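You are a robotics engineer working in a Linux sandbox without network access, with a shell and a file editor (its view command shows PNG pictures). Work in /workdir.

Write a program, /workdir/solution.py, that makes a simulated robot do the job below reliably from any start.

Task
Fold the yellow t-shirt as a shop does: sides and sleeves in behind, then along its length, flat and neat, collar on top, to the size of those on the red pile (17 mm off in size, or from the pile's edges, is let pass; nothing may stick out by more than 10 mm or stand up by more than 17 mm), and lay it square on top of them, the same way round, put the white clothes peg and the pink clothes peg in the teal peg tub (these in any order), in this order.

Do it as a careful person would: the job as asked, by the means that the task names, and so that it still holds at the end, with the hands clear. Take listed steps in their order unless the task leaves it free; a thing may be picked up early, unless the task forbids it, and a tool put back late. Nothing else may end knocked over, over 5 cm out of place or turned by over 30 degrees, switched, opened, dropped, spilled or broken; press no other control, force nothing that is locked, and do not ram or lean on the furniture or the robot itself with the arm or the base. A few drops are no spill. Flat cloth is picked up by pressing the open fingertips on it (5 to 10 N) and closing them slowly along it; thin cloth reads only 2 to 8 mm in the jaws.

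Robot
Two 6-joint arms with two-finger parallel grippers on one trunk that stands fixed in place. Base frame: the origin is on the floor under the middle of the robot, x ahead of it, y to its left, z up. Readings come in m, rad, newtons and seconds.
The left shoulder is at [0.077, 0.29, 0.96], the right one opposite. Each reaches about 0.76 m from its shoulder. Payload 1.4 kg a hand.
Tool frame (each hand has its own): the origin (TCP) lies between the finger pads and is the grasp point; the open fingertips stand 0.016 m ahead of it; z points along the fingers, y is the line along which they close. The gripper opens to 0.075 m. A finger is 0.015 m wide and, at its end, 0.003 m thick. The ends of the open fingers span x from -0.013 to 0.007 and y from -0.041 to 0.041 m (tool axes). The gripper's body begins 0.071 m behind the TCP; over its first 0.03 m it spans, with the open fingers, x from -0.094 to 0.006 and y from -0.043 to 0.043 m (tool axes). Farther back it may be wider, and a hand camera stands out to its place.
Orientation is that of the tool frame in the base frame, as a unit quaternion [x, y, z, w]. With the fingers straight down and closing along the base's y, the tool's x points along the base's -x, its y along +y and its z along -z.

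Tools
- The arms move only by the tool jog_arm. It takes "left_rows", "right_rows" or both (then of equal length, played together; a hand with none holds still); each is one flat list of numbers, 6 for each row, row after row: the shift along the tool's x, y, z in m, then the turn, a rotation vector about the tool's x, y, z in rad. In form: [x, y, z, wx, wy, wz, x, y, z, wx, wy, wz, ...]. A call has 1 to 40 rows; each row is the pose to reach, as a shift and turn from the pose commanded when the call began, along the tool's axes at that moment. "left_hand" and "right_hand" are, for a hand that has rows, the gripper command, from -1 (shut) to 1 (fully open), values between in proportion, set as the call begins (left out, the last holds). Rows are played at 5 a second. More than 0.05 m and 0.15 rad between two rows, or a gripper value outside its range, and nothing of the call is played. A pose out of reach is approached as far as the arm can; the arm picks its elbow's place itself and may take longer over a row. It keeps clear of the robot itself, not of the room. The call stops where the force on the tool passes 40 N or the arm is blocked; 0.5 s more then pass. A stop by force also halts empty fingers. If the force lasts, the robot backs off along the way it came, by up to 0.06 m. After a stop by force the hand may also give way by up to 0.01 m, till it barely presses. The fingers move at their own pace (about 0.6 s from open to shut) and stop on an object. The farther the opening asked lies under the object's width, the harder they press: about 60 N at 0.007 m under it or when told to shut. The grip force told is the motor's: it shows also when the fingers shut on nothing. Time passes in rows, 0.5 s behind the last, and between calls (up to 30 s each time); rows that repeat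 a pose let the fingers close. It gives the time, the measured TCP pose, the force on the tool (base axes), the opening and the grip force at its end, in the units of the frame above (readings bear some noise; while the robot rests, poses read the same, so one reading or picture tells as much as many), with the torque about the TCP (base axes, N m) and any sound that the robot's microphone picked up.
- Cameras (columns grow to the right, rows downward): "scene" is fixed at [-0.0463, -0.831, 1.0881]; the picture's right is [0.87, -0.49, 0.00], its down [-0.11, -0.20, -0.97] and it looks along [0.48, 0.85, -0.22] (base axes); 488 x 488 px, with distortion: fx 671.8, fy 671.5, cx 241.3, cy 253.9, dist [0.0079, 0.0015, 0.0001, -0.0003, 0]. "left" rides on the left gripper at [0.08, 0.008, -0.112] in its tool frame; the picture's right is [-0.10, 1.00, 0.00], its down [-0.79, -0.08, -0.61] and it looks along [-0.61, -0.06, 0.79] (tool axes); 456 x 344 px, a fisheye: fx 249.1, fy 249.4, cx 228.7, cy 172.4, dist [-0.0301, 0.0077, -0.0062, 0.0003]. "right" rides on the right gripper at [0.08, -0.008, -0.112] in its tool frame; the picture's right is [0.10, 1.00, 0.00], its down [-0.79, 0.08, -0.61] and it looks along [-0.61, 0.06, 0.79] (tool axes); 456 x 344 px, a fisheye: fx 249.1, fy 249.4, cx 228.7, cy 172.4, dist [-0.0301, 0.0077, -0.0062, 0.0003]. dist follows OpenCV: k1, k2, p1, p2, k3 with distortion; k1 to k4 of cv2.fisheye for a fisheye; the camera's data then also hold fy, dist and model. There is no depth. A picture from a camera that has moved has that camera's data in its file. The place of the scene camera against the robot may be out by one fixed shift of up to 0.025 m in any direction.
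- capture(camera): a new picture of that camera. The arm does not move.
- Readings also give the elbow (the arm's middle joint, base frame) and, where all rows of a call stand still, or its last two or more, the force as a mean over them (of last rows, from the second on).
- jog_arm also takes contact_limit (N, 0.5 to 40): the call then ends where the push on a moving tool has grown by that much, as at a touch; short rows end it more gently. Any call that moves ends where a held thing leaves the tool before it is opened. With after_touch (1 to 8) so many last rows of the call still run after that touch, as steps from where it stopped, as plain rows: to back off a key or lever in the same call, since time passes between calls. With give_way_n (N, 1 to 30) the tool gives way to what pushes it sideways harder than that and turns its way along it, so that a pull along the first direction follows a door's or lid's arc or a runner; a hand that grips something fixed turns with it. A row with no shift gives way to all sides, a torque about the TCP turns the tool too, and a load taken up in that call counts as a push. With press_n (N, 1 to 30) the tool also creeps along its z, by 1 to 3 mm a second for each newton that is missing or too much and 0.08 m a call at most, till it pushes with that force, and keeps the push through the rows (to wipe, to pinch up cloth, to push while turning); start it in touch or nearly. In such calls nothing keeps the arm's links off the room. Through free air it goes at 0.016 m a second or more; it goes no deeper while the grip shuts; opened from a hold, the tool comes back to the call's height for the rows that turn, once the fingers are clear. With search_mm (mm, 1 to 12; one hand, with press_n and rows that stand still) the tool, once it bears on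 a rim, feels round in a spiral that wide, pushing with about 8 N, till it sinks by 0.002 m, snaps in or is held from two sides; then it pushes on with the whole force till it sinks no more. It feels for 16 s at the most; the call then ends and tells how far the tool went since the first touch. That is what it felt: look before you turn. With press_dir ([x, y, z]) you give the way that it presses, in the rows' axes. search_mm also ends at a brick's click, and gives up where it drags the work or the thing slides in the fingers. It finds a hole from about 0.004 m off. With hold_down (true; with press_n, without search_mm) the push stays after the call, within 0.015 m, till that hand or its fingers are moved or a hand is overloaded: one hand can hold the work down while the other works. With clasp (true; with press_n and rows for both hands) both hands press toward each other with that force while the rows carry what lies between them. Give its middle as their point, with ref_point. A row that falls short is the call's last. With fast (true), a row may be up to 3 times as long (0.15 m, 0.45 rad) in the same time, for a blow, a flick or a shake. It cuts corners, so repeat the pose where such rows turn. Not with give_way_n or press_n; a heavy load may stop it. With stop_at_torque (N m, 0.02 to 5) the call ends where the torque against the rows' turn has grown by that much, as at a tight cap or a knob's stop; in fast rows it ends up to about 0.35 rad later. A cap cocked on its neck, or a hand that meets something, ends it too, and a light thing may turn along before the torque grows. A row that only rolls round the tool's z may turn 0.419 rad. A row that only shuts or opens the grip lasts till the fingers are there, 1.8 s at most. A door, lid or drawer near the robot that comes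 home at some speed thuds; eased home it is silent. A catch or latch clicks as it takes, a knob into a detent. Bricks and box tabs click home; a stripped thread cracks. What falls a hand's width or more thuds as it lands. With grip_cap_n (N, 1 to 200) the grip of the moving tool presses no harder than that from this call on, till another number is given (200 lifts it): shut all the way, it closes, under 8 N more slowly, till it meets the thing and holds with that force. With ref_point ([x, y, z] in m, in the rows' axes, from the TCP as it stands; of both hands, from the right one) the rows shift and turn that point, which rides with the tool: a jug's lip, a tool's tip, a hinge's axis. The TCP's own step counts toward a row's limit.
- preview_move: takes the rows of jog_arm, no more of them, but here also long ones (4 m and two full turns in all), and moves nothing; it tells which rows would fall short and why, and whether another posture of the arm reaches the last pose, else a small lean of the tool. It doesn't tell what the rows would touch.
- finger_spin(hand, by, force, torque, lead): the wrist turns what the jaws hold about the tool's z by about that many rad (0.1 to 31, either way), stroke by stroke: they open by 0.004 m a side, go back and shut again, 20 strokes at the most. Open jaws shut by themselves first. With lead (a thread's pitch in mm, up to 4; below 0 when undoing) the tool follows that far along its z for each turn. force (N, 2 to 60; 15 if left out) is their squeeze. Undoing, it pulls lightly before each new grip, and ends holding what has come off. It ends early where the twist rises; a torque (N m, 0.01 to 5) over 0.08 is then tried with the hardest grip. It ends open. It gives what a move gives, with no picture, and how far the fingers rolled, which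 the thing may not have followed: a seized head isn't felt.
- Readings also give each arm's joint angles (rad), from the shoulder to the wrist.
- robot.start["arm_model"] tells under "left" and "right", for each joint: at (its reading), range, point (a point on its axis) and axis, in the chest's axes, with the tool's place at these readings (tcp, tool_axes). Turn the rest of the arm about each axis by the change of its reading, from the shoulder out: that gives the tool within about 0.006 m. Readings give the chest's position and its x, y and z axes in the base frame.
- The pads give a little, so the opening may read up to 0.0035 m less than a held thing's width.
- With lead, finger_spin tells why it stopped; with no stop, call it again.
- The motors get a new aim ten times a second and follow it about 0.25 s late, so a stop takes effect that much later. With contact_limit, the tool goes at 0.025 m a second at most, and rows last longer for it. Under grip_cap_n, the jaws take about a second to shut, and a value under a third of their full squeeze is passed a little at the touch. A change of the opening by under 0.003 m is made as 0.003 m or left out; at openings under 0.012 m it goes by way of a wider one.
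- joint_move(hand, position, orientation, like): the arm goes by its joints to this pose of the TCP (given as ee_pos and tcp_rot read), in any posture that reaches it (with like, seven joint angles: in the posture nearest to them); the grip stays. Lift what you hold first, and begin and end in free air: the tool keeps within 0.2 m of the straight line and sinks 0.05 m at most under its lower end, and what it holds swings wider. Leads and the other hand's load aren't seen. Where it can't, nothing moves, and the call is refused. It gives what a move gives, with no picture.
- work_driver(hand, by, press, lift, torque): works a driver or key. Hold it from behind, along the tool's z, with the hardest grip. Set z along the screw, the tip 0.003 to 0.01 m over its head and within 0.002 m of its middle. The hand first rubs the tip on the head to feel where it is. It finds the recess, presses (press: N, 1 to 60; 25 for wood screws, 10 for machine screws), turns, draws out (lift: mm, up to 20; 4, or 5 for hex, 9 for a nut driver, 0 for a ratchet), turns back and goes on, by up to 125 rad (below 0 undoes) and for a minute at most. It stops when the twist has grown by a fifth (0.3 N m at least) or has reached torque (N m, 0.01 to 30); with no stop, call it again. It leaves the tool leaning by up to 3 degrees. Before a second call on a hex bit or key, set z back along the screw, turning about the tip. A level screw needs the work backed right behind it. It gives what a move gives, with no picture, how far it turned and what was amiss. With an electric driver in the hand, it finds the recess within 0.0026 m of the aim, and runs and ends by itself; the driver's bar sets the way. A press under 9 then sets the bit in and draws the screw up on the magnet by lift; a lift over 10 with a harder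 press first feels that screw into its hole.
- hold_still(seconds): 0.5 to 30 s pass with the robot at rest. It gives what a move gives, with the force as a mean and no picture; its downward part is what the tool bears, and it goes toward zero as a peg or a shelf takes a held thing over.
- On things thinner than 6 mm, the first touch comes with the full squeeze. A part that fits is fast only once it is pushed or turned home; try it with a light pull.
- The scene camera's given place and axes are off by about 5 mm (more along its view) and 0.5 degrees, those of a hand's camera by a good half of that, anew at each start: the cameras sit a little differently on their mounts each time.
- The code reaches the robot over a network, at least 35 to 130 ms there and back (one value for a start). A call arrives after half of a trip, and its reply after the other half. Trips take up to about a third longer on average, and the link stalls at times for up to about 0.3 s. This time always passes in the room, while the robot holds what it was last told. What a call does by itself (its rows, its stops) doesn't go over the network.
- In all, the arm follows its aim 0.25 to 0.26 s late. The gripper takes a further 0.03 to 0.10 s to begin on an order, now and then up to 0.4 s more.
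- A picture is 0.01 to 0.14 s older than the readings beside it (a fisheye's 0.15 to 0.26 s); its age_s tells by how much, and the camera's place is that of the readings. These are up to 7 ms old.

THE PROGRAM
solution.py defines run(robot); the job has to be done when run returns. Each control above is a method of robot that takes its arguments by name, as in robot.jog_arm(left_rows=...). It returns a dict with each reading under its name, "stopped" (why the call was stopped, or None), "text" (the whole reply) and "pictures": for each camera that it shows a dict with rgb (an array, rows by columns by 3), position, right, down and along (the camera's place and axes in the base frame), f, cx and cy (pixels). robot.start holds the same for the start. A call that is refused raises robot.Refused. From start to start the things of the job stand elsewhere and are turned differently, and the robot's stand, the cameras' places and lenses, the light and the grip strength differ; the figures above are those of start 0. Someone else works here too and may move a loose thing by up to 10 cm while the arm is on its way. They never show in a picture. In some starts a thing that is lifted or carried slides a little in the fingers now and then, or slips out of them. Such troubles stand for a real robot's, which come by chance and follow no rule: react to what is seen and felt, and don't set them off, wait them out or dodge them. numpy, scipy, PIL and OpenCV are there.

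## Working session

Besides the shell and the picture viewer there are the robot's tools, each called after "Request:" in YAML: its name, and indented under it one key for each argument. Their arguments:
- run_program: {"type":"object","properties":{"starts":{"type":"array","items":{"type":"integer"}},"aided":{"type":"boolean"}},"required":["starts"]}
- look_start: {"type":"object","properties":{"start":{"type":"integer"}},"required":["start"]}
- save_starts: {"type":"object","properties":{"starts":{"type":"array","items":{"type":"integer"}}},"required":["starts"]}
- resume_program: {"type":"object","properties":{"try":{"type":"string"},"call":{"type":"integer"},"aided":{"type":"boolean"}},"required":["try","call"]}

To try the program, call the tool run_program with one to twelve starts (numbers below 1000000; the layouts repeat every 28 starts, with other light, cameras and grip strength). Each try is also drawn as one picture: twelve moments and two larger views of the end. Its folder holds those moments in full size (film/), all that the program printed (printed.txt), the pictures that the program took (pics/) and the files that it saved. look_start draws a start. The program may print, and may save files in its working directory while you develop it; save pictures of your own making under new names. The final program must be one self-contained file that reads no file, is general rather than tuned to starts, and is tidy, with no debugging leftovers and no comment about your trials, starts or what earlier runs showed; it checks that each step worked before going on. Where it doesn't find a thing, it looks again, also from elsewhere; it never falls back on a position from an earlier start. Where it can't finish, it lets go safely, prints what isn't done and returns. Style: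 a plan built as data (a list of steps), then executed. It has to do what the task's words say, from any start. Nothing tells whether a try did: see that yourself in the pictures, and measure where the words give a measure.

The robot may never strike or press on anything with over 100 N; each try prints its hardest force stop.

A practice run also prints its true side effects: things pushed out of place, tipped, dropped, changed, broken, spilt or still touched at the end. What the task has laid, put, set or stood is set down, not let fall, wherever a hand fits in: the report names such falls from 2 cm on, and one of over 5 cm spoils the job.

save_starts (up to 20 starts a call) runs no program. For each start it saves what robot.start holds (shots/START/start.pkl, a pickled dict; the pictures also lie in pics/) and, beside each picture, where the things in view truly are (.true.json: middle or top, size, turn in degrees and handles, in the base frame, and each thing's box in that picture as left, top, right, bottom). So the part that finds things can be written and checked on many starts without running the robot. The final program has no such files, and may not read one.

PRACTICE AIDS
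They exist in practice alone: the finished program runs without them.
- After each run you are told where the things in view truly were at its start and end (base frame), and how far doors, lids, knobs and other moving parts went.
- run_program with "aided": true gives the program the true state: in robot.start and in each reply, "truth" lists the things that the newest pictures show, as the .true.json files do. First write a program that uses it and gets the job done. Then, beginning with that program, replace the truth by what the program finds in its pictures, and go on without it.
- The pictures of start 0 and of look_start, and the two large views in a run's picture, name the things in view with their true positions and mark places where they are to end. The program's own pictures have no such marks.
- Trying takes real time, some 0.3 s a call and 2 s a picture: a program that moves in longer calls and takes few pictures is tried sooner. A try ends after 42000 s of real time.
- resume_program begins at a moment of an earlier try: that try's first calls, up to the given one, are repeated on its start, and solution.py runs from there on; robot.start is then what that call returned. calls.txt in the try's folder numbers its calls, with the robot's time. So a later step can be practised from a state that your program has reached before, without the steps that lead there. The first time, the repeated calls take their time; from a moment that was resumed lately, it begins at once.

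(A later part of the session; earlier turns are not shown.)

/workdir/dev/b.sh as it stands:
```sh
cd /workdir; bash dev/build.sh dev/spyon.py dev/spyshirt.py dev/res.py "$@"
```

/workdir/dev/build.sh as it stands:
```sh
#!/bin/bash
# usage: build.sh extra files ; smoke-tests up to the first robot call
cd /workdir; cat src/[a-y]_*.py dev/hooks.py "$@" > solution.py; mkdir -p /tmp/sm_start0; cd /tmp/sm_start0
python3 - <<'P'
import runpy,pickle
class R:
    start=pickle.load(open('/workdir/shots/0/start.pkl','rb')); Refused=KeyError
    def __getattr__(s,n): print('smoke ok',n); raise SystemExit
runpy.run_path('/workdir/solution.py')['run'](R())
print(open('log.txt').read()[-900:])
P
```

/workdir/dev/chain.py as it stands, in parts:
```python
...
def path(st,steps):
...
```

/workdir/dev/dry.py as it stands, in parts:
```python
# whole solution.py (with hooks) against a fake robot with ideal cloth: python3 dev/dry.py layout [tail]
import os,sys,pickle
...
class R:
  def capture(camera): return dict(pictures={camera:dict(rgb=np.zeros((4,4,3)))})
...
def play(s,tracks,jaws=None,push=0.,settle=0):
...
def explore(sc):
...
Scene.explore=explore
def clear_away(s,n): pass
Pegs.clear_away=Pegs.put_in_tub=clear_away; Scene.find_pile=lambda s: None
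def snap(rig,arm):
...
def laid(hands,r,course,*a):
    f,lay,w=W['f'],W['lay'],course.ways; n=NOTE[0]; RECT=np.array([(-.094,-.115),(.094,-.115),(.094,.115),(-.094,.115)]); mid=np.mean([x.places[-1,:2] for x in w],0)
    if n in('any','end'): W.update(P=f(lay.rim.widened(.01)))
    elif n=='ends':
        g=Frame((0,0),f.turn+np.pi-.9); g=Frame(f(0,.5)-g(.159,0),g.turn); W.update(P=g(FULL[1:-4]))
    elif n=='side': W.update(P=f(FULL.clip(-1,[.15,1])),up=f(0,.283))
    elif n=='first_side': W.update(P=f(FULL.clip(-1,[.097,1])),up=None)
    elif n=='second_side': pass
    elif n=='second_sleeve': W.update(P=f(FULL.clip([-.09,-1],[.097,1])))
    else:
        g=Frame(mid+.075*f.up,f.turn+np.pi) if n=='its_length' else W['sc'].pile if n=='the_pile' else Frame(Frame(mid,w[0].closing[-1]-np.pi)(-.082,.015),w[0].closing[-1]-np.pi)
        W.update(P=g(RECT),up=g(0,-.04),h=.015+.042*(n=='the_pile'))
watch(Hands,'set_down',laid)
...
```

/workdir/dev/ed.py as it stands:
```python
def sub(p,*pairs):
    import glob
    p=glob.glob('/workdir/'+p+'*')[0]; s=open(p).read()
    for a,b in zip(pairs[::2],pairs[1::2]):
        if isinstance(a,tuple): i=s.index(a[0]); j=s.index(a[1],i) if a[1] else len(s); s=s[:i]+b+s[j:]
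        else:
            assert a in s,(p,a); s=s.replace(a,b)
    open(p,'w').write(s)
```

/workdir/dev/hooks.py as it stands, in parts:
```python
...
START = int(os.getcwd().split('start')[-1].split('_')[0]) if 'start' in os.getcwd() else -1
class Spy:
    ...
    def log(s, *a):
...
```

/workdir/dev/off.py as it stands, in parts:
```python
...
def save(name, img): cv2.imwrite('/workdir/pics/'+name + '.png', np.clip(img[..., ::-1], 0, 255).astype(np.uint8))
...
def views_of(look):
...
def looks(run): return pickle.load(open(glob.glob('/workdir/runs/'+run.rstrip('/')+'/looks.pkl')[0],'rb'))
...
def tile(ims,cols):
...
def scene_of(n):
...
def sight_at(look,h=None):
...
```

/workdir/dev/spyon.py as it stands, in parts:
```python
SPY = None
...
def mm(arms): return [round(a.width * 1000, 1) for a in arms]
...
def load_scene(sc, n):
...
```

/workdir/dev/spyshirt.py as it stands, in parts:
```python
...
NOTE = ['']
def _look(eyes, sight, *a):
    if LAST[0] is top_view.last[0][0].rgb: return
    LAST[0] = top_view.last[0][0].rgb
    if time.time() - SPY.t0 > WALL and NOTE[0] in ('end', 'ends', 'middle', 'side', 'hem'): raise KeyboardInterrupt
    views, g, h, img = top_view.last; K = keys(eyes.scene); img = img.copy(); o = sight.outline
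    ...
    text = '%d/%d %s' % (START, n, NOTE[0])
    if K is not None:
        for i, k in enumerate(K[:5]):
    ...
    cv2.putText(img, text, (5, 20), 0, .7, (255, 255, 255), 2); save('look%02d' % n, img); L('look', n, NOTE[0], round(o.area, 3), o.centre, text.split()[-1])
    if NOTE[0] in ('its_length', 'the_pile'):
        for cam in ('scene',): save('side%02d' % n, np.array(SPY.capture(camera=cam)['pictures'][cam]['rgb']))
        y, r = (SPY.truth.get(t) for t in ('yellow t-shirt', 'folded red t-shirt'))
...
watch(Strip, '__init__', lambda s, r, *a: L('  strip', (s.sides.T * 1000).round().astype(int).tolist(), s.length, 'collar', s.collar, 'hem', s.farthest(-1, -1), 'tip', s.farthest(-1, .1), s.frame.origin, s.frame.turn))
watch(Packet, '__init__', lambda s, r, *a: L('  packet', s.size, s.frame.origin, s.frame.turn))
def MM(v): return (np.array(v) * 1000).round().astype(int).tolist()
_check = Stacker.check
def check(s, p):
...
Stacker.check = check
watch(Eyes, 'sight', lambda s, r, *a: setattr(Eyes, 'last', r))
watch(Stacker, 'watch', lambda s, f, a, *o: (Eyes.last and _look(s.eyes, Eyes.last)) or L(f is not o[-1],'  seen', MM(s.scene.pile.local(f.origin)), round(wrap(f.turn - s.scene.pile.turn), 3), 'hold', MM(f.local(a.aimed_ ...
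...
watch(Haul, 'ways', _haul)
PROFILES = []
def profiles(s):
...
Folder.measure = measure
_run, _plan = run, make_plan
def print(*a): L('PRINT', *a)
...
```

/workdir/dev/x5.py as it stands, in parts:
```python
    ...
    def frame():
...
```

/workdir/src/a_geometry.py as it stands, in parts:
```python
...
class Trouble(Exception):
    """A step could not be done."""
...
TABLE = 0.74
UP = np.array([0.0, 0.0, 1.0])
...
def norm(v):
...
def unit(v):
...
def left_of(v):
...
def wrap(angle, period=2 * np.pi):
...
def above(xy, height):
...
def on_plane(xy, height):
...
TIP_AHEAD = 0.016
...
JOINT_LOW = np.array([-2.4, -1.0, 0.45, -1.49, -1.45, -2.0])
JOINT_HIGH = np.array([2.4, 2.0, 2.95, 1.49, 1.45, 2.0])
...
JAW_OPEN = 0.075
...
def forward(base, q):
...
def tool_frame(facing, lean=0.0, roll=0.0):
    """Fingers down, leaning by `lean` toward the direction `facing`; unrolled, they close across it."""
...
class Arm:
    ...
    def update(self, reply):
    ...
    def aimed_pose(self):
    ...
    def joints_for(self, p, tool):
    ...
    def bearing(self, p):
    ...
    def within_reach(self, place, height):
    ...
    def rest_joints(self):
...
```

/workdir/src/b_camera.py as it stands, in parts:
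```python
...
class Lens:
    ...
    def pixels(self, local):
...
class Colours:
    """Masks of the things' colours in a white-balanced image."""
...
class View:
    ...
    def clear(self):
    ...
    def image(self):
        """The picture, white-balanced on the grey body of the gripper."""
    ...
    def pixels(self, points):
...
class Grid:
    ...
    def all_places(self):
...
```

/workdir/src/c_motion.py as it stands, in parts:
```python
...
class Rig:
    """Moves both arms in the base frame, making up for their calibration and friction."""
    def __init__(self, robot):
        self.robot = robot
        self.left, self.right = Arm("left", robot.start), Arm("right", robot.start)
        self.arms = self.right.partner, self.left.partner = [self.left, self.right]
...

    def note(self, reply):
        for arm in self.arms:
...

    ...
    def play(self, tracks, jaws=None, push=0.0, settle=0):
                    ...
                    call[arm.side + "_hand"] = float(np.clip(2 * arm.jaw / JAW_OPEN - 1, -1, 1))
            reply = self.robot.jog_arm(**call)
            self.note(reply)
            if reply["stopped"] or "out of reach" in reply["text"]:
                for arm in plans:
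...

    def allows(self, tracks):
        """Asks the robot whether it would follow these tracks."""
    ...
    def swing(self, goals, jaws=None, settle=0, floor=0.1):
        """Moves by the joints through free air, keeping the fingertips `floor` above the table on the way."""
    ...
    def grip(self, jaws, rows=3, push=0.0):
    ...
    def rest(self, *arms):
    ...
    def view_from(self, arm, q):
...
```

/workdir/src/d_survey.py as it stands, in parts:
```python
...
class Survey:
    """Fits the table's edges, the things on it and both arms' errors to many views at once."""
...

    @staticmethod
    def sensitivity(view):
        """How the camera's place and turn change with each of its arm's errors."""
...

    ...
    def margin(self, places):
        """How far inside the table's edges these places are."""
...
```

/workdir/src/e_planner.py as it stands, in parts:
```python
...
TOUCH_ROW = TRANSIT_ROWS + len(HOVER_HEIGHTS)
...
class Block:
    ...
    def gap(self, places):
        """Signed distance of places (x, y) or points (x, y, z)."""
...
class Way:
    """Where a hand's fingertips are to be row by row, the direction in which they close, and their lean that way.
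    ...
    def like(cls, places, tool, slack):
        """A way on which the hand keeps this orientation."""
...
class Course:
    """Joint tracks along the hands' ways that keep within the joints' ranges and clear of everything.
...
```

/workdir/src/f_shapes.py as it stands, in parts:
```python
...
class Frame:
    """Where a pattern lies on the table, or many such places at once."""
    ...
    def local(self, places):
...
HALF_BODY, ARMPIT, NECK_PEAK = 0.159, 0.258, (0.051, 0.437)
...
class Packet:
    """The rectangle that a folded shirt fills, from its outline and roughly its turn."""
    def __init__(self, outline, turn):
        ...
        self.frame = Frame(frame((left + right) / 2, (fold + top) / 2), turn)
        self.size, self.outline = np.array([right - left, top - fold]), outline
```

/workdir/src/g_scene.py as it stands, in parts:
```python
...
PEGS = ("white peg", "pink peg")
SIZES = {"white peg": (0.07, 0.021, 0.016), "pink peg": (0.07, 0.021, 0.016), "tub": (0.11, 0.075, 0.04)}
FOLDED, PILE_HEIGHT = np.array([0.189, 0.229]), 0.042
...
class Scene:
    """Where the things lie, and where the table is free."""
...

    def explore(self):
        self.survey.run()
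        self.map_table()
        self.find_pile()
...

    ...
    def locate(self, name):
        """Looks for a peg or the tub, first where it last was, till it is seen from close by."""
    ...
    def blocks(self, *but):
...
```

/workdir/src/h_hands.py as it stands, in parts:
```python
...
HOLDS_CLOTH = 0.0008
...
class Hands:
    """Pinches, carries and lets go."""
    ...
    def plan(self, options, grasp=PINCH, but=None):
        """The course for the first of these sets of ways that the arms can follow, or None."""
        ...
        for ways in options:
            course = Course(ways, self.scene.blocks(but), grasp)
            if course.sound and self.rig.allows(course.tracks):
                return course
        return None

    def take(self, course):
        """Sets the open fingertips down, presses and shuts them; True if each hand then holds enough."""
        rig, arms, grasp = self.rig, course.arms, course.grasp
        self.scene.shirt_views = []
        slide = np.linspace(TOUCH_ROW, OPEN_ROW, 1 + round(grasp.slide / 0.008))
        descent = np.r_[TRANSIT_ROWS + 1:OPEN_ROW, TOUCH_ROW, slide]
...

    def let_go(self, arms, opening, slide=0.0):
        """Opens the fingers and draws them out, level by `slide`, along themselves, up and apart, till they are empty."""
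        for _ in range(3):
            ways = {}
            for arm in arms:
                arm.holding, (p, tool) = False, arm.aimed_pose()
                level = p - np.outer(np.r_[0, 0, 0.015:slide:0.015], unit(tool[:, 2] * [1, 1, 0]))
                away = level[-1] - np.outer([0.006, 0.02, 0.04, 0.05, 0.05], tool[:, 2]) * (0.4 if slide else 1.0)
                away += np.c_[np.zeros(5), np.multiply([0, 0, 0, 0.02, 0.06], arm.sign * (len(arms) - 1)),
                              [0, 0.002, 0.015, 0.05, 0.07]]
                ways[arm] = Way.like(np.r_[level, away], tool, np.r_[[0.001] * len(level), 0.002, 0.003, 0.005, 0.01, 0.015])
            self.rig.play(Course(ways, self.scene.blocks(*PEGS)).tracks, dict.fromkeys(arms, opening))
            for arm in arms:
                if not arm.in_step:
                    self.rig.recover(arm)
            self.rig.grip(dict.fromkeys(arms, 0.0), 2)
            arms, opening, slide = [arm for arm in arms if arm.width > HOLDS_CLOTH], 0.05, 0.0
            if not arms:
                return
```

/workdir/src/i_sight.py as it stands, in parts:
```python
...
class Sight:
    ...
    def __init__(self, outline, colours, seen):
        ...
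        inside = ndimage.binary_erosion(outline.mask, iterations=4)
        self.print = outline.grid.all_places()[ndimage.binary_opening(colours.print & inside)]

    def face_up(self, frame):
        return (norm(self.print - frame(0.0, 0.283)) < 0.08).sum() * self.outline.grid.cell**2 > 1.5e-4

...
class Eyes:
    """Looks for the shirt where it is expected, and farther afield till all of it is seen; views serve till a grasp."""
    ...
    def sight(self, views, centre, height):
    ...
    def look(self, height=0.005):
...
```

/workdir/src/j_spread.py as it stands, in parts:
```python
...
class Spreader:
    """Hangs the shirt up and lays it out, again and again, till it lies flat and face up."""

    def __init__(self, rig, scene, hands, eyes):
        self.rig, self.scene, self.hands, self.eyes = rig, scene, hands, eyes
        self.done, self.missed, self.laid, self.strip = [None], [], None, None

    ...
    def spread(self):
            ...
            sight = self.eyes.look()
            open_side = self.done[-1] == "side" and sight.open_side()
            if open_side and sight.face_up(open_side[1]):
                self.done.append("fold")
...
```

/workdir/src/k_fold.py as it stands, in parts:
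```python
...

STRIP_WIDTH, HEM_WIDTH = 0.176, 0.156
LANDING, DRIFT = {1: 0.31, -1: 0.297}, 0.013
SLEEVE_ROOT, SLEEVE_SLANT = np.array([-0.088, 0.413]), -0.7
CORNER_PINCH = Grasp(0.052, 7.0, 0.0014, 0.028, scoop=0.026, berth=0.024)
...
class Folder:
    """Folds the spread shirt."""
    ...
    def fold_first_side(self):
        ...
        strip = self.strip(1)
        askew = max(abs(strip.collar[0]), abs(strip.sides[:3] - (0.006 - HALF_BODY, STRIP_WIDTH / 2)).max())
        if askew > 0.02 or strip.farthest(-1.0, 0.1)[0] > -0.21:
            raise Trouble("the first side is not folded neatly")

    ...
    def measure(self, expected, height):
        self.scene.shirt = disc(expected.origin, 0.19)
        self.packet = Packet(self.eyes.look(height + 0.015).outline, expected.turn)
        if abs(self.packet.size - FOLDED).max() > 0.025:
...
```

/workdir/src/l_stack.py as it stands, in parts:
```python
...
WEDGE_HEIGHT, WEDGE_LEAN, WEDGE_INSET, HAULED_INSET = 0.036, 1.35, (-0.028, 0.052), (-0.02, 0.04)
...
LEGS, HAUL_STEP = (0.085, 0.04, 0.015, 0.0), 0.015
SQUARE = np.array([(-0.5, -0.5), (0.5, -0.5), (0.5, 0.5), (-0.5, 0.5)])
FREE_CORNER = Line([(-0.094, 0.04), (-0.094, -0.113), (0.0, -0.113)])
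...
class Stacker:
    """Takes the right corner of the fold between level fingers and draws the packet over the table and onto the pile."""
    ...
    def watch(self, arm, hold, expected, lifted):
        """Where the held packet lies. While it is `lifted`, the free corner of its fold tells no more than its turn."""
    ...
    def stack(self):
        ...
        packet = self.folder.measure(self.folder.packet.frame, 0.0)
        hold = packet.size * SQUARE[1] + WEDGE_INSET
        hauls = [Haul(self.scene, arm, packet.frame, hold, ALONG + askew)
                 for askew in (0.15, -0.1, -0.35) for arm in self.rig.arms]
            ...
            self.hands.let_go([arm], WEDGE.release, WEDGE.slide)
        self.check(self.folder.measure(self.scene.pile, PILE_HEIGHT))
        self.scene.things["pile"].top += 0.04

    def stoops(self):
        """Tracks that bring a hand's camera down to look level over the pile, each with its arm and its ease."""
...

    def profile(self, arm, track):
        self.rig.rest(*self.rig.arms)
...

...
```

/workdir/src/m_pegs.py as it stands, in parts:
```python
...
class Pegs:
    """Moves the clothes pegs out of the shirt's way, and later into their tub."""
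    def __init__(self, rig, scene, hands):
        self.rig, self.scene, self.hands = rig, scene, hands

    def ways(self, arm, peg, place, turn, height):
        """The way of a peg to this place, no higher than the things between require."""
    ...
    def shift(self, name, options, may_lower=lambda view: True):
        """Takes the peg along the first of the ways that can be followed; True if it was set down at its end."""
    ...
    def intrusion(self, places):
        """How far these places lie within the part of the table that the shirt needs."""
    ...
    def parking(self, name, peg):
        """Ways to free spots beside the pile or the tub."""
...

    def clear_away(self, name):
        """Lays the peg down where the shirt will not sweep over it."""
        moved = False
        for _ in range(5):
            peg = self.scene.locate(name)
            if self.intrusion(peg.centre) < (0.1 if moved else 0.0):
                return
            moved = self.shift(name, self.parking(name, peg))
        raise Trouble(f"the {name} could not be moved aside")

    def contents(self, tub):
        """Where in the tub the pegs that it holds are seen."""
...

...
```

```bash
cd /workdir && cp -r src old/src051 && sed -n 1,26p src/a_geometry.py && sed -n 160,186p src/d_survey.py && python3 - <<'P'
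exec(open('dev/ed.py').read())
sub('src/c',
 ('    def note(self, reply):','    @staticmethod\n    def commands'),
'''    def call(self, control, **arguments):
        """Calls a control and notes its readings; False if the robot refused or broke off."""
        try:
            reply = getattr(self.robot, control)(**arguments)
        except self.robot.Refused:
            return False
        self.time = reply["time_s"]
        for arm in self.arms:
            arm.update(reply)
        return not reply["stopped"] and "out of reach" not in reply["text"]

    def get_in_step(self, arm, *postures):
        """An absolute move to the first posture that the robot accepts, after which the commanded pose is known."""
        for q in postures:
            p, tool = forward(arm.base, q)
            arm.way = np.sign(q - arm.read)
            if self.call("joint_move", hand=arm.side, position=(p - TIP_AHEAD * tool[:, 2]).tolist(),
                         orientation=Rotation.from_matrix(tool).as_quat().tolist()):
                arm.aim, arm.command, arm.in_step = q.copy(), q.copy(), True
                return
        raise Trouble(f"the {arm.side} arm is stuck")

    def recover(self, arm):
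        """After a call that broke off: up into free air and back in step."""
        p, tool = forward(arm.base, arm.read)
        away = 0.04 * UP * (p[2] < TABLE + 0.12) + 0.02 * unit(forward(arm.base, arm.rest_joints())[0] - p)
        rows = [float(x) for share in (0.7, 1.4) for x in (*(share * tool.T @ away), 0, 0, 0)]
        self.call("jog_arm", **{arm.side + "_rows": rows})
        self.get_in_step(arm, np.clip(arm.read, JOINT_LOW + 0.05, JOINT_HIGH - 0.05), arm.rest_joints())

''',
 '''            reply = self.robot.jog_arm(**call)
            self.note(reply)
            if reply["stopped"] or "out of reach" in reply["text"]:''','''            if not self.call("jog_arm", **call):''',
 'self.robot = robot\n','self.robot, self.time = robot, 0.0\n')
sub('src/k','STRIP_WIDTH, HEM_WIDTH = 0.176, 0.156','STRIP_WIDTH, HEM_WIDTH = 0.17, 0.154','[-0.088, 0.413]','[-0.085, 0.413]',
 '(0.006 - HALF_BODY, STRIP_WIDTH / 2)','(-HALF_BODY, STRIP_WIDTH / 2)','> -0.21:','> -0.213:',
 ('        self.packet = Packet(self.eyes.look',None),
'''        sight = self.eyes.look(height + 0.015)
        packet = self.packet = Packet(sight.outline, expected.turn)
        if abs(packet.size - FOLDED).max() > 0.025 or packet.bulge > 0.02:
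            raise Trouble("the folded shirt is not of the pile's size")
        if (norm(sight.print - packet.frame(0.0, -0.035)) < 0.045).sum() * sight.outline.grid.cell**2 < 6e-4:
            raise Trouble("the front of the folded shirt does not lie on top")
        return packet


''')
sub('src/f','''        self.size, self.outline = np.array([right - left, top - fold]), outline
''','''        self.size, self.outline = np.array([right - left, top - fold]), outline
        self.bounds, self.bulge = np.ptp([x, y], axis=1), max(left - x.min(), x.max() - right, fold - y.min())
''')
sub('src/l',
 '''        hold = packet.size * SQUARE[1] + WEDGE_INSET
''','''        rim = packet.frame.local(packet.outline.points)
        hold = np.minimum(packet.size * SQUARE[1], rim[(rim @ SQUARE[1]).argmax()] + 0.004) + WEDGE_INSET
''',
 '''        self.check(self.folder.measure(self.scene.pile, PILE_HEIGHT))
        self.scene.things["pile"].top += 0.04

''','''

class Inspector:
    """Measures the folded shirt on the pile."""

    def __init__(self, rig, scene, folder):
        self.rig, self.scene, self.folder = rig, scene, folder

''',
 ('    def profile(self, arm, track):',None),
'''    def thickness(self):
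        """How high the packet stands above the pile; 0 where no camera can get down beside it."""
        if not (stoops := list(self.stoops())):
            return 0.0
        arm, track, _ = max(stoops, key=lambda stoop: stoop[2])
        self.rig.rest(*self.rig.arms)
        self.rig.swing({arm: track[0]}, {arm: 0.0}, floor=0.16)
        self.rig.play({arm: track}, settle=2)
        view, centre = self.rig.snap(arm), self.scene.pile.origin
        if not self.rig.play({arm: track[::-1]}):
            self.rig.recover(arm)
        heights = np.arange(0, 0.08, 0.0005)
        places = centre + np.outer(np.arange(-0.15, 0.15, 0.001), left_of(unit(centre - view.position[:2])))
        at = view.pixels(np.array([on_plane(places, PILE_HEIGHT + height) for height in heights])).astype(np.float32)
        colours = Colours(cv2.remap(view.image() * view.clear()[..., None], at, None, cv2.INTER_CUBIC).clip(0))
        patches = ndimage.label(ndimage.binary_opening(colours.shirt | colours.print, iterations=3))[0]
        return heights[(patches == 1 + np.bincount(patches.ravel())[1:].argmax()).any(1)].max() + 0.0025

    def flaws(self, packet):
        """What may be amiss, each with the share that it takes of what is let pass."""
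        pile = self.scene.pile
        rim = pile.local(packet.outline.points)
        yield "is not of the pile's size", abs([packet.size, packet.bounds] - FOLDED).max() / OFF_SIZE
        yield "lies off the pile's edges", abs([rim.max(0), -rim.min(0)] - FOLDED / 2).max() / OFF_SIZE
        yield "lies askew", abs(wrap(packet.frame.turn - pile.turn)) * norm(FOLDED / 2) / OFF_SIZE
        yield "has a part that sticks out", (packet.bulge - 0.0015) / STICKING_OUT
        yield "has a part that stands up", (self.thickness() - FLAT_PACKET) / STANDING_UP

    def inspect(self):
        """Asks for a margin as long as there is time enough to fold the shirt anew."""
        most = np.interp(self.rig.time / PATIENCE, (0.3, 0.7, 1.0), (0.88, 1.0, 1.25))
        for flaw, share in self.flaws(self.folder.measure(self.scene.pile, PILE_HEIGHT)):
            if share > most:
                raise Trouble(f"the folded shirt {flaw}")
        self.scene.things["pile"].top += FLAT_PACKET + STANDING_UP


''',
 'SQUARE = np.array','''OFF_SIZE, STICKING_OUT, STANDING_UP, FLAT_PACKET = 0.017, 0.01, 0.017, 0.025
PATIENCE = 6000.0
SQUARE = np.array''')
sub('src/h',
 '''            course = Course(ways, self.scene.blocks(but), grasp)
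            if course.sound and self.rig.allows(course.tracks):
                return course
        return None
''','''            course = Course(ways, self.scene.blocks(but), grasp)
            if course.sound and (but or self.clears_pegs(course)) and self.rig.allows(course.tracks):
                return course
        return None

    def clears_pegs(self, course):
        spread = 0.0 if course.grasp.slide else course.grasp.opening / 2
        return all(min(peg.gap(way.places).min(), peg.gap(way.places[TOUCH_ROW]) - spread) > 0.012
                   for name, peg in self.scene.things.items() if name in PEGS for way in course.ways)
''',
 ('    def let_go(',None),
'''    def let_go(self, arms, opening, slide=0.0):
        """Opens the fingers and draws them out: level by `slide`, along themselves, up and apart."""
        ways = {}
        for arm in arms:
            arm.holding, (p, tool) = False, arm.aimed_pose()
            level = p - np.outer(np.r_[0, 0, 0.015:slide:0.015], unit(tool[:, 2] * [1, 1, 0]))
            away = level[-1] - np.outer([0.006, 0.02, 0.04, 0.05, 0.05], tool[:, 2]) * (0.4 if slide else 1.0)
            away += np.c_[np.zeros(5), np.multiply([0, 0, 0, 0.02, 0.06], arm.sign * (len(arms) - 1)),
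                          [0, 0.002, 0.015, 0.05, 0.07]]
            ways[arm] = Way.like(np.r_[level, away], tool, np.r_[[0.001] * len(level), 0.002, 0.003, 0.005, 0.01, 0.015])
        self.rig.play(Course(ways, self.scene.blocks(*PEGS)).tracks, dict.fromkeys(arms, opening))
        for arm in arms:
            if not arm.in_step:
                self.rig.recover(arm)
        self.rig.grip(dict.fromkeys(arms, 0.0), 2)
        for arm in [arm for arm in arms if arm.width > HOLDS_CLOTH]:
            self.shake_off(arm)

    def shake_off(self, arm):
        """Shakes the open fingers, ever higher up, till neither their width nor the camera tells of cloth on them."""
        self.rig.rest(arm.partner)
        place = arm.aimed_pose()[0][:2]
        for height in (0.15, 0.22, 0.3, 0.3, 0.3):
            place = arm.within_reach(place, height + 0.15)
            q = np.clip(arm.joints_for(above(place, height), tool_frame(arm.bearing(place), 0.5)), JOINT_LOW, JOINT_HIGH)
            self.rig.swing({arm: q}, {arm: JAW_OPEN})
            self.rig.play({arm: q + np.outer([1, 1, -1, -1] * 3 + [0], (0.0, 0.06, 0.0, 0.0, 0.12, 0.15))})
            views = (self.rig.view_from(arm, np.r_[q[:5], roll]) for roll in (-1.5, 0.0, 1.5))
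            if any(arm.width < HOLDS_CLOTH and Colours(view.image()).shirt[115:150, 205:250].mean() < 0.03 for view in views):
                return
        raise Trouble("the shirt clings to the fingers")


''')
sub('src/i',
 '''        self.print = outline.grid.all_places()[ndimage.binary_opening(colours.print & inside)]
''','''        self.print = outline.grid.all_places()[ndimage.binary_opening(colours.print & inside)]
        near = seen & (ndimage.distance_transform_edt(outline.mask == 0) * outline.grid.cell < 0.05)
        self.pegs = {name: outline.grid.all_places()[ndimage.binary_opening(colours.things[name] & near)] for name in PEGS}
''')
sub('src/m','''        self.rig, self.scene, self.hands = rig, scene, hands
''','''        self.rig, self.scene, self.hands = rig, scene, hands
        self.parked = dict.fromkeys(PEGS, False)
''','        moved = False\n','','(0.1 if moved else 0.0)','(0.1 if self.parked[name] else 0.0)','moved = self.shift(','self.parked[name] = self.shift(')
P
cat > src/y_plan.py <<'P'
# ---------------------------------------------------------------- the plan

MOST_FRESH_STARTS, MOST_MISSES = 30, 2


class Step:
    """One step of the plan. If it fails, the plan goes on from the step named `otherwise`, or ends."""

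    def __init__(self, name, action, *arguments, otherwise=None):
        self.name, self.action, self.arguments, self.otherwise = name, action, arguments, otherwise


def make_plan(rig):
    scene = Scene(rig)
    hands, eyes = Hands(rig, scene), Eyes(rig, scene)
    pegs = Pegs(rig, scene, hands)
    spreader = Spreader(rig, scene, hands, eyes, pegs)
    folder = Folder(rig, scene, hands, eyes, spreader)
    stacker, inspector = Stacker(rig, scene, hands, eyes, folder), Inspector(rig, scene, folder)
    spread = "spread the shirt"
    return [Step("find the things", scene.explore),
            Step("move the pegs out of the way", pegs.clear_away, *PEGS, otherwise=spread),
            Step(spread, spreader.spread, otherwise=spread),
            Step("fold in the first side", folder.fold_first_side, otherwise=spread),
            Step("fold in the second side", folder.fold_second_side, otherwise=spread),
            Step("fold in the second sleeve", folder.fold_second_sleeve, otherwise=spread),
            Step("fold it along its length", folder.fold_length, otherwise=spread),
            Step("lay it on the pile", stacker.stack, otherwise=spread),
            Step("see that it lies neat on the pile", inspector.inspect, otherwise=spread),
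            *(Step(f"put the {peg} in the tub", pegs.put_in_tub, peg) for peg in PEGS)]


def execute(plan, rig):
    """Does the steps in their order; gives those that are not done."""
    names, index, fresh_starts, misses = [step.name for step in plan], 0, 0, 0
    while index < len(plan):
        step = plan[index]
        try:
            step.action(*step.arguments)
            index, misses = index + 1, 0
        except (Trouble, ValueError, TypeError, IndexError) as trouble:
            print(f"{step.name}: {trouble}")
            if isinstance(trouble, Miss) and misses < MOST_MISSES:
                misses += 1
            elif step.otherwise and fresh_starts < MOST_FRESH_STARTS and rig.time < PATIENCE:
                index, fresh_starts, misses = names.index(step.otherwise), fresh_starts + 1, 0
            else:
                break
    return names[index:]


def run(robot):
    rig = Rig(robot)
    left_undone = execute(make_plan(rig), rig)
    for arm in rig.arms:
        rig.rest(arm)
    print("Not done: " + ", ".join(left_undone) if left_undone else "Done.")
P
sed -n 213,228p src/a_geometry.py
cat > /tmp/pg.py <<'P'
exec(open('/workdir/dev/off.py').read())
for r in sorted(glob.glob('/workdir/runs/050_*')):
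    n=int(r.split('start')[1]); sc=scene_of(n); e=Eyes(sc.rig,sc); o=[]
    for i,L in enumerate(looks(os.path.basename(r))):
        if L['note'] not in('end','ends','hem','side','middle'): continue
        s=e.sight(views_of(L),L['c'],.005)
        k=[int(((sc.things[p].gap(s.pegs[p])>.015)&(sc.survey.margin(s.pegs[p])>.015)&(sc.things['pile'].gap(s.pegs[p])>.03)&(sc.things['others'].gap(s.pegs[p])>.03)).sum()) for p in PEGS]
        if max(k): o.append((i+1,k))
    print(n,o)
P
timeout 550 python3 /tmp/pg.py
```

```text
"""Spreads, folds and stacks a t-shirt, then puts two clothes pegs into their tub."""

import copy
import itertools

import cv2
import numpy as np
from scipy import ndimage
from scipy.linalg import solveh_banded
from scipy.optimize import least_squares
from scipy.spatial import cKDTree
from scipy.spatial.transform import Rotation

cv2.setNumThreads(1)


class Trouble(Exception):
    """A step could not be done."""


class Miss(Trouble):
    """The fingers did not get hold; the step can simply be tried again."""


# ---------------------------------------------------------------- geometry

        while chosen:
            self.add(rig.view_from(arm, chosen.pop(int(abs(np.array(chosen) - arm.aim).max(1).argmin()))))
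        rig.rest(arm)

    def run(self):
        for arm in self.rig.arms:
            self.rig.get_in_step(arm, arm.rest_joints())
        for arm in self.rig.arms:
            self.sweep(arm)
        if not any(view.marks for view in self.views):
            raise Trouble("nothing of the job is in sight")
        self.guess()
        for seed in range(3):
            for arm in self.rig.arms:
                self.circle(arm, 16, seed)
            self.fit = self.adjust()
            if self.fit < 0.8 and len(self.places) == len(LANDMARKS):
                return
        raise Trouble("the table and the things on it could not be measured")

    def margin(self, places):
        """How far inside the table's edges these places are."""
        inward = heading(self.table[0])
        depth, along = places @ inward, places @ left_of(inward)
        return np.minimum(np.minimum(depth - self.table[1], self.table[3] - depth), along - self.table[2])


    def spare_reach(self, places, height):
        """Roughly how much farther the fingertips could go."""
        return 0.77 - np.hypot(self.distance(places) - SHOULDER, (TABLE + height - self.base[2]) * 1.1)

    def spare_pinch(self, places, closing, twist):
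        """The same with both fingertips on the table, closing within `twist` of a direction."""
        askew = abs(wrap(closing - self.bearing(places) - np.pi / 2, np.pi))
        return 0.52 + 0.13 * np.cos(np.maximum(askew - twist, 0)) - self.distance(places)

    def within_reach(self, place, height):
        return place + unit(self.base[:2] - place) * max(0.015 - self.spare_reach(place, height), 0)

    def rest_joints(self):
        return np.array([0.65 * self.sign, -0.3, 1.5, 1.4, 0.0, 0.0])


176 []
177 []
180 []
182 []
184 []
185 []
188 []
189 []
190 []
191 [(3, [0, 583])]
192 []
193 []
```

```bash
cd /workdir && python3 - <<'P'
exec(open('dev/ed.py').read())
sub('src/m',('    def clear_away(self, name):','    def contents'),
'''    def park(self, name):
        for _ in range(5):
            peg = self.scene.locate(name)
            if self.intrusion(peg.centre) < (0.1 if self.parked[name] else 0.0):
                return
            self.parked[name] = self.shift(name, self.parking(name, peg))
        raise Trouble(f"the {name} could not be moved aside")

    def clear_away(self, *names):
        """Lays these pegs down where the shirt will not sweep over them."""
        for name in names:
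            self.park(name)

    def strays(self, sight):
        """The pegs that are seen beside the shirt, and not where they were."""
        things, margin = self.scene.things, self.scene.survey.margin
        return [name for name, seen in sight.pegs.items() if 150 < np.sum(
            (np.minimum(things[name].gap(seen), margin(seen)) > 0.015) & (self.scene.gap(seen, *SIZES) > 0.03))]

'''))
sub('src/j','''    def __init__(self, rig, scene, hands, eyes):
        self.rig, self.scene, self.hands, self.eyes = rig, scene, hands, eyes
''','''    def __init__(self, rig, scene, hands, eyes, pegs):
        self.rig, self.scene, self.hands, self.eyes, self.pegs = rig, scene, hands, eyes, pegs
''','''            open_side = self.done[-1] == "side" and sight.open_side()
''','''            self.pegs.clear_away(*self.pegs.strays(sight))
            open_side = self.done[-1] == "side" and sight.open_side()
''')
sub('src/y','Step("find the things", scene.explore),','Step(find, scene.explore, otherwise=find),','    spread = "spread the shirt"','    find, spread = "find the things", "spread the shirt"')
sub('src/g','''    def explore(self):
        self.survey.run()''','''    def explore(self):
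        self.survey = Survey(self.rig)
        self.survey.run()''')
sub('dev/spyshirt.py',('_check = Stacker.check',"watch(Eyes, 'sight'"),
'''_flaws = Inspector.flaws; NEVER = False
def flaws(s, p):
    P = s.scene.pile; rim = P.local(p.outline.points); F = list(_flaws(s, p)); y = SPY.truth.get('yellow t-shirt')
    L('  RESULT', MM(p.size), MM(p.bounds), MM(P.local(p.frame.origin)), round(wrap(p.frame.turn - P.turn), 3), 'rclf', MM(np.r_[rim.max(0), -rim.min(0)] - np.tile(FOLDED / 2, 2)), 'b', MM(p.bulge), 'h', MM(F[-1][1] * STANDING_UP + FLAT_PACKET), y and MM(y['top_z'] - TABLE - .042), 'share %.2f' % max(f[1] for f in F))
    return F + [('DEV', 9)] * (NEVER and time.time() - SPY.t0 < WALL - 1200)
Inspector.flaws = flaws
''',('PROFILES = []','_run, _plan'),'''_so = Hands.shake_off
def shake_off(s, a): L('  !! CLING', mm([a])); _so(s, a); L('  free')
Hands.shake_off = shake_off
''',"'  packet', s.size,","'  packet', s.size,","if NOTE[0] in ('its_length', 'the_pile'):\n        for cam in ('scene',)","if NOTE[0] in ('its_length', 'the_pile'):\n        for cam in ('scene',) * (h in (.015, .057))")
sub('dev/dry.py','def clear_away(s,n): pass','def clear_away(s,*n): pass\nPegs.strays=lambda s,x: []; Inspector.thickness=lambda s: .035','up=g(0,-.04)','up=g(0,-.04)')
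P
cat > /tmp/pg.py <<'P'
exec(open('/workdir/dev/off.py').read())
import re
for r in sorted(glob.glob('/workdir/runs/0[45][890]_*')):
  if r[-12:-9] not in('048','049','050'): continue
  t=open(r+'/log.txt').read()
  for m in re.finditer(r'\] look (\d+) its_length.*?packet \[.*?\] \[.*?\] (\S+)',t,re.S):
    try: L=looks(os.path.basename(r))[int(m[1])-1]
    except Exception: continue
    s=sight_at(L); p=Packet(s.outline,float(m[2])); print(r[-3:],(p.frame.local(s.print.mean(0))*1000).round(),round((norm(s.print - p.frame(0.0, -0.035)) < 0.045).sum()*2.25),end=' | ')
print()
class F: pass
for f in sorted(glob.glob('/workdir/runs/050_*/profiles.pkl')):
  for D in pickle.load(open(f,'rb')):
    sc=scene_of(int(f.split('start')[1][:3])); sc.pile=Frame(*D['pile']); I=Inspector(sc.rig,sc,None); sc.rig.rest=sc.rig.swing=sc.rig.play=lambda *a,**k: True; S=list(I.stoops()); I.stoops=lambda: S
    for v in views_of(D): sc.rig.snap=lambda a: v; print(round(1000*I.thickness(),1),end=' ')
    print('true',round(1000*(D['truth']['yellow t-shirt']['top_z']-TABLE-.042)))
P
timeout 550 python3 /tmp/pg.py 2>&1 | tail -n 12
```

```text
/tmp/pg.py:9: RuntimeWarning: Mean of empty slice.
  s=sight_at(L); p=Packet(s.outline,float(m[2])); print(r[-3:],(p.frame.local(s.print.mean(0))*1000).round(),round((norm(s.print - p.frame(0.0, -0.035)) < 0.045).sum()*2.25),end=' | ')
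numpy/_core/_methods.py:136: RuntimeWarning: invalid value encountered in divide
  ret = um.true_divide(
154 [-13. -40.] 2416 | 156 [-25. -39.] 1636 | 157 [-12. -28.] 1683 | 159 [-18. -43.] 1490 | 160 [-35. -29.] 1678 | 161 [-10. -23.] 1865 | 163 [-15. -30.] 1411 | 164 [-20. -34.] 1652 | 165 [-26. -29.] 1832 | 166 [-13. -28.] 2626 | 167 [-14. -29.] 1726 | 168 [nan nan] 0 | 169 [-17. -76.] 353 | 171 [ -7. -20.] 1744 | 172 [-22. -35.] 1627 | 174 [ -5. -22.] 2014 | 175 [-18. -69.] 79 | 178 [ -3. -30.] 2846 | 179 [ -9. -40.] 2592 | 181 [-11. -38.] 2156 | 187 [-11. -34.] 1764 | 176 [ -4. -24.] 2018 | 177 [ -7. -32.] 1865 | 180 [-12. -35.] 1793 | 185 [-19. -39.] 1764 | 189 [-10. -31.] 1498 | 190 [-18. -29.] 1348 | 191 [-14. -30.] 2295 | 193 [-10. -21.] 1953 | 
37.5 38.0 38.5 true 41
62.0 62.5 60.5 true 59
56.5 46.5 55.0 true 53
46.0 46.5 45.0 true 48
43.0 41.0 42.5 true 43
56.5 57.0 60.0 true 57  File "<stdin>", line 22
    '''))
        ^
SyntaxError: unmatched ')'
```

```bash
cd /workdir && python3 - <<'P'
exec(open('dev/ed.py').read())
sub('src/m',('    def clear_away(self, name):','    def contents'),
'''    def park(self, name):
        for _ in range(5):
            peg = self.scene.locate(name)
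            if self.intrusion(peg.centre) < (0.1 if self.parked[name] else 0.0):
                return
            self.parked[name] = self.shift(name, self.parking(name, peg))
        raise Trouble(f"the {name} could not be moved aside")

    def clear_away(self, *names):
        """Lays these pegs down where the shirt will not sweep over them."""
        for name in names:
            self.park(name)

    def strays(self, sight):
        """The pegs that are seen beside the shirt, and not where they were."""
        things, margin = self.scene.things, self.scene.survey.margin
        return [name for name, seen in sight.pegs.items() if 150 < np.sum(
            (np.minimum(things[name].gap(seen), margin(seen)) > 0.015) & (self.scene.gap(seen, *SIZES) > 0.03))]

''')
sub('src/j','''    def __init__(self, rig, scene, hands, eyes):
        self.rig, self.scene, self.hands, self.eyes = rig, scene, hands, eyes
''','''    def __init__(self, rig, scene, hands, eyes, pegs):
        self.rig, self.scene, self.hands, self.eyes, self.pegs = rig, scene, hands, eyes, pegs
''','''            open_side = self.done[-1] == "side" and sight.open_side()
''','''            self.pegs.clear_away(*self.pegs.strays(sight))
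            open_side = self.done[-1] == "side" and sight.open_side()
''')
sub('src/y','Step("find the things", scene.explore),','Step(find, scene.explore, otherwise=find),','    spread = "spread the shirt"','    find, spread = "find the things", "spread the shirt"')
sub('src/g','''    def explore(self):
        self.survey.run()''','''    def explore(self):
        self.survey = Survey(self.rig)
        self.survey.run()''')
sub('dev/spyshirt.py',('_check = Stacker.check',"watch(Eyes, 'sight'"),
'''_flaws = Inspector.flaws; NEVER = False
def flaws(s, p):
    P = s.scene.pile; rim = P.local(p.outline.points); F = list(_flaws(s, p)); y = SPY.truth.get('yellow t-shirt')
    L('  RESULT', MM(p.size), MM(p.bounds), MM(P.local(p.frame.origin)), round(wrap(p.frame.turn - P.turn), 3), 'rclf', MM(np.r_[rim.max(0), -rim.min(0)] - np.tile(FOLDED / 2, 2)), 'b', MM(p.bulge), 'h', MM(F[-1][1] * STANDING_UP + FLAT_PACKET), y and MM(y['top_z'] - TABLE - .042), 'share %.2f' % max(f[1] for f in F))
    return F + [('DEV', 9)] * (NEVER and time.time() - SPY.t0 < WALL - 1200)
Inspector.flaws = flaws
''',('PROFILES = []','_run, _plan'),'''_so = Hands.shake_off
def shake_off(s, a): L('  !! CLING', mm([a])); _so(s, a); L('  free')
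Hands.shake_off = shake_off
''',"for cam in ('scene',)","for cam in ('scene',) * (round(h, 3) in (.015, .057))")
sub('dev/dry.py','def clear_away(s,n): pass','def clear_away(s,*n): pass\nPegs.strays=lambda s,x: []; Inspector.thickness=lambda s: .035')
P
cat > dev/x20.py <<'P'
# resume: shake off test (only when resumed)
_full = run
def run(robot):
    global SPY
    if 'arm_model' in robot.start and not robot.start.get('time_s', 1): return _full(robot)
    SPY = Spy(robot); rig = Rig(SPY); sc = Scene(rig); load_scene(sc, START); hands = Hands(rig, sc); n = [0]
    for a in rig.arms: rig.get_in_step(a, a.read.copy())
    def shot(*a): n[0] += 1; save('s%02d' % n[0], np.array(SPY.capture(camera='scene')['pictures']['scene']['rgb'])); L('shot', mm(rig.arms))
    watch(Rig, 'snap', shot); rig.snap(rig.right); rig.grip({rig.right: .075}); rig.snap(rig.right)
    try: hands.shake_off(rig.right)
    except Exception: L(traceback.format_exc()[-500:])
P
echo 'WALL = 5400; NEVER = True' > dev/long.py; bash dev/build.sh dev/spyon.py dev/spyshirt.py dev/x20.py && python3 dev/dry.py 143 8
```

```text
smoke ok joint_move
[16|0|c1] STEP see that it lies neat on the pile
[17|0|c1] look 12 the_pile 0.04 [0.603, -0.279] h10
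[17|0|c2]   truth [[0, 0], [0, 0], [0, 0], [0, 0], [0, 0], [0, 0]]
[17|0|c2]   packet [0.189, 0.223] [0.607, -0.278] 4.8498
[17|0|c2]   RESULT [189, 223] [190, 224] [2, 2] -0.028 rclf [4, 1, 1, -3] b 1 h 35 -32 share 0.59
[17|0|c2] STEP put the white peg in the tub
[17|0|c2] STEP put the pink peg in the tub
[17|0|c2] PRINT Done.
```

```bash
cd /workdir && echo 'WALL = 3600; NEVER = True' > dev/long.py; bash dev/build.sh dev/spyon.py dev/spyshirt.py dev/long.py dev/x20.py; cp -r src old/src052; df -h /workdir | tail -n 1
```

```text
smoke ok joint_move
/dev/vda        252G  5.2G   76G   7% /
```

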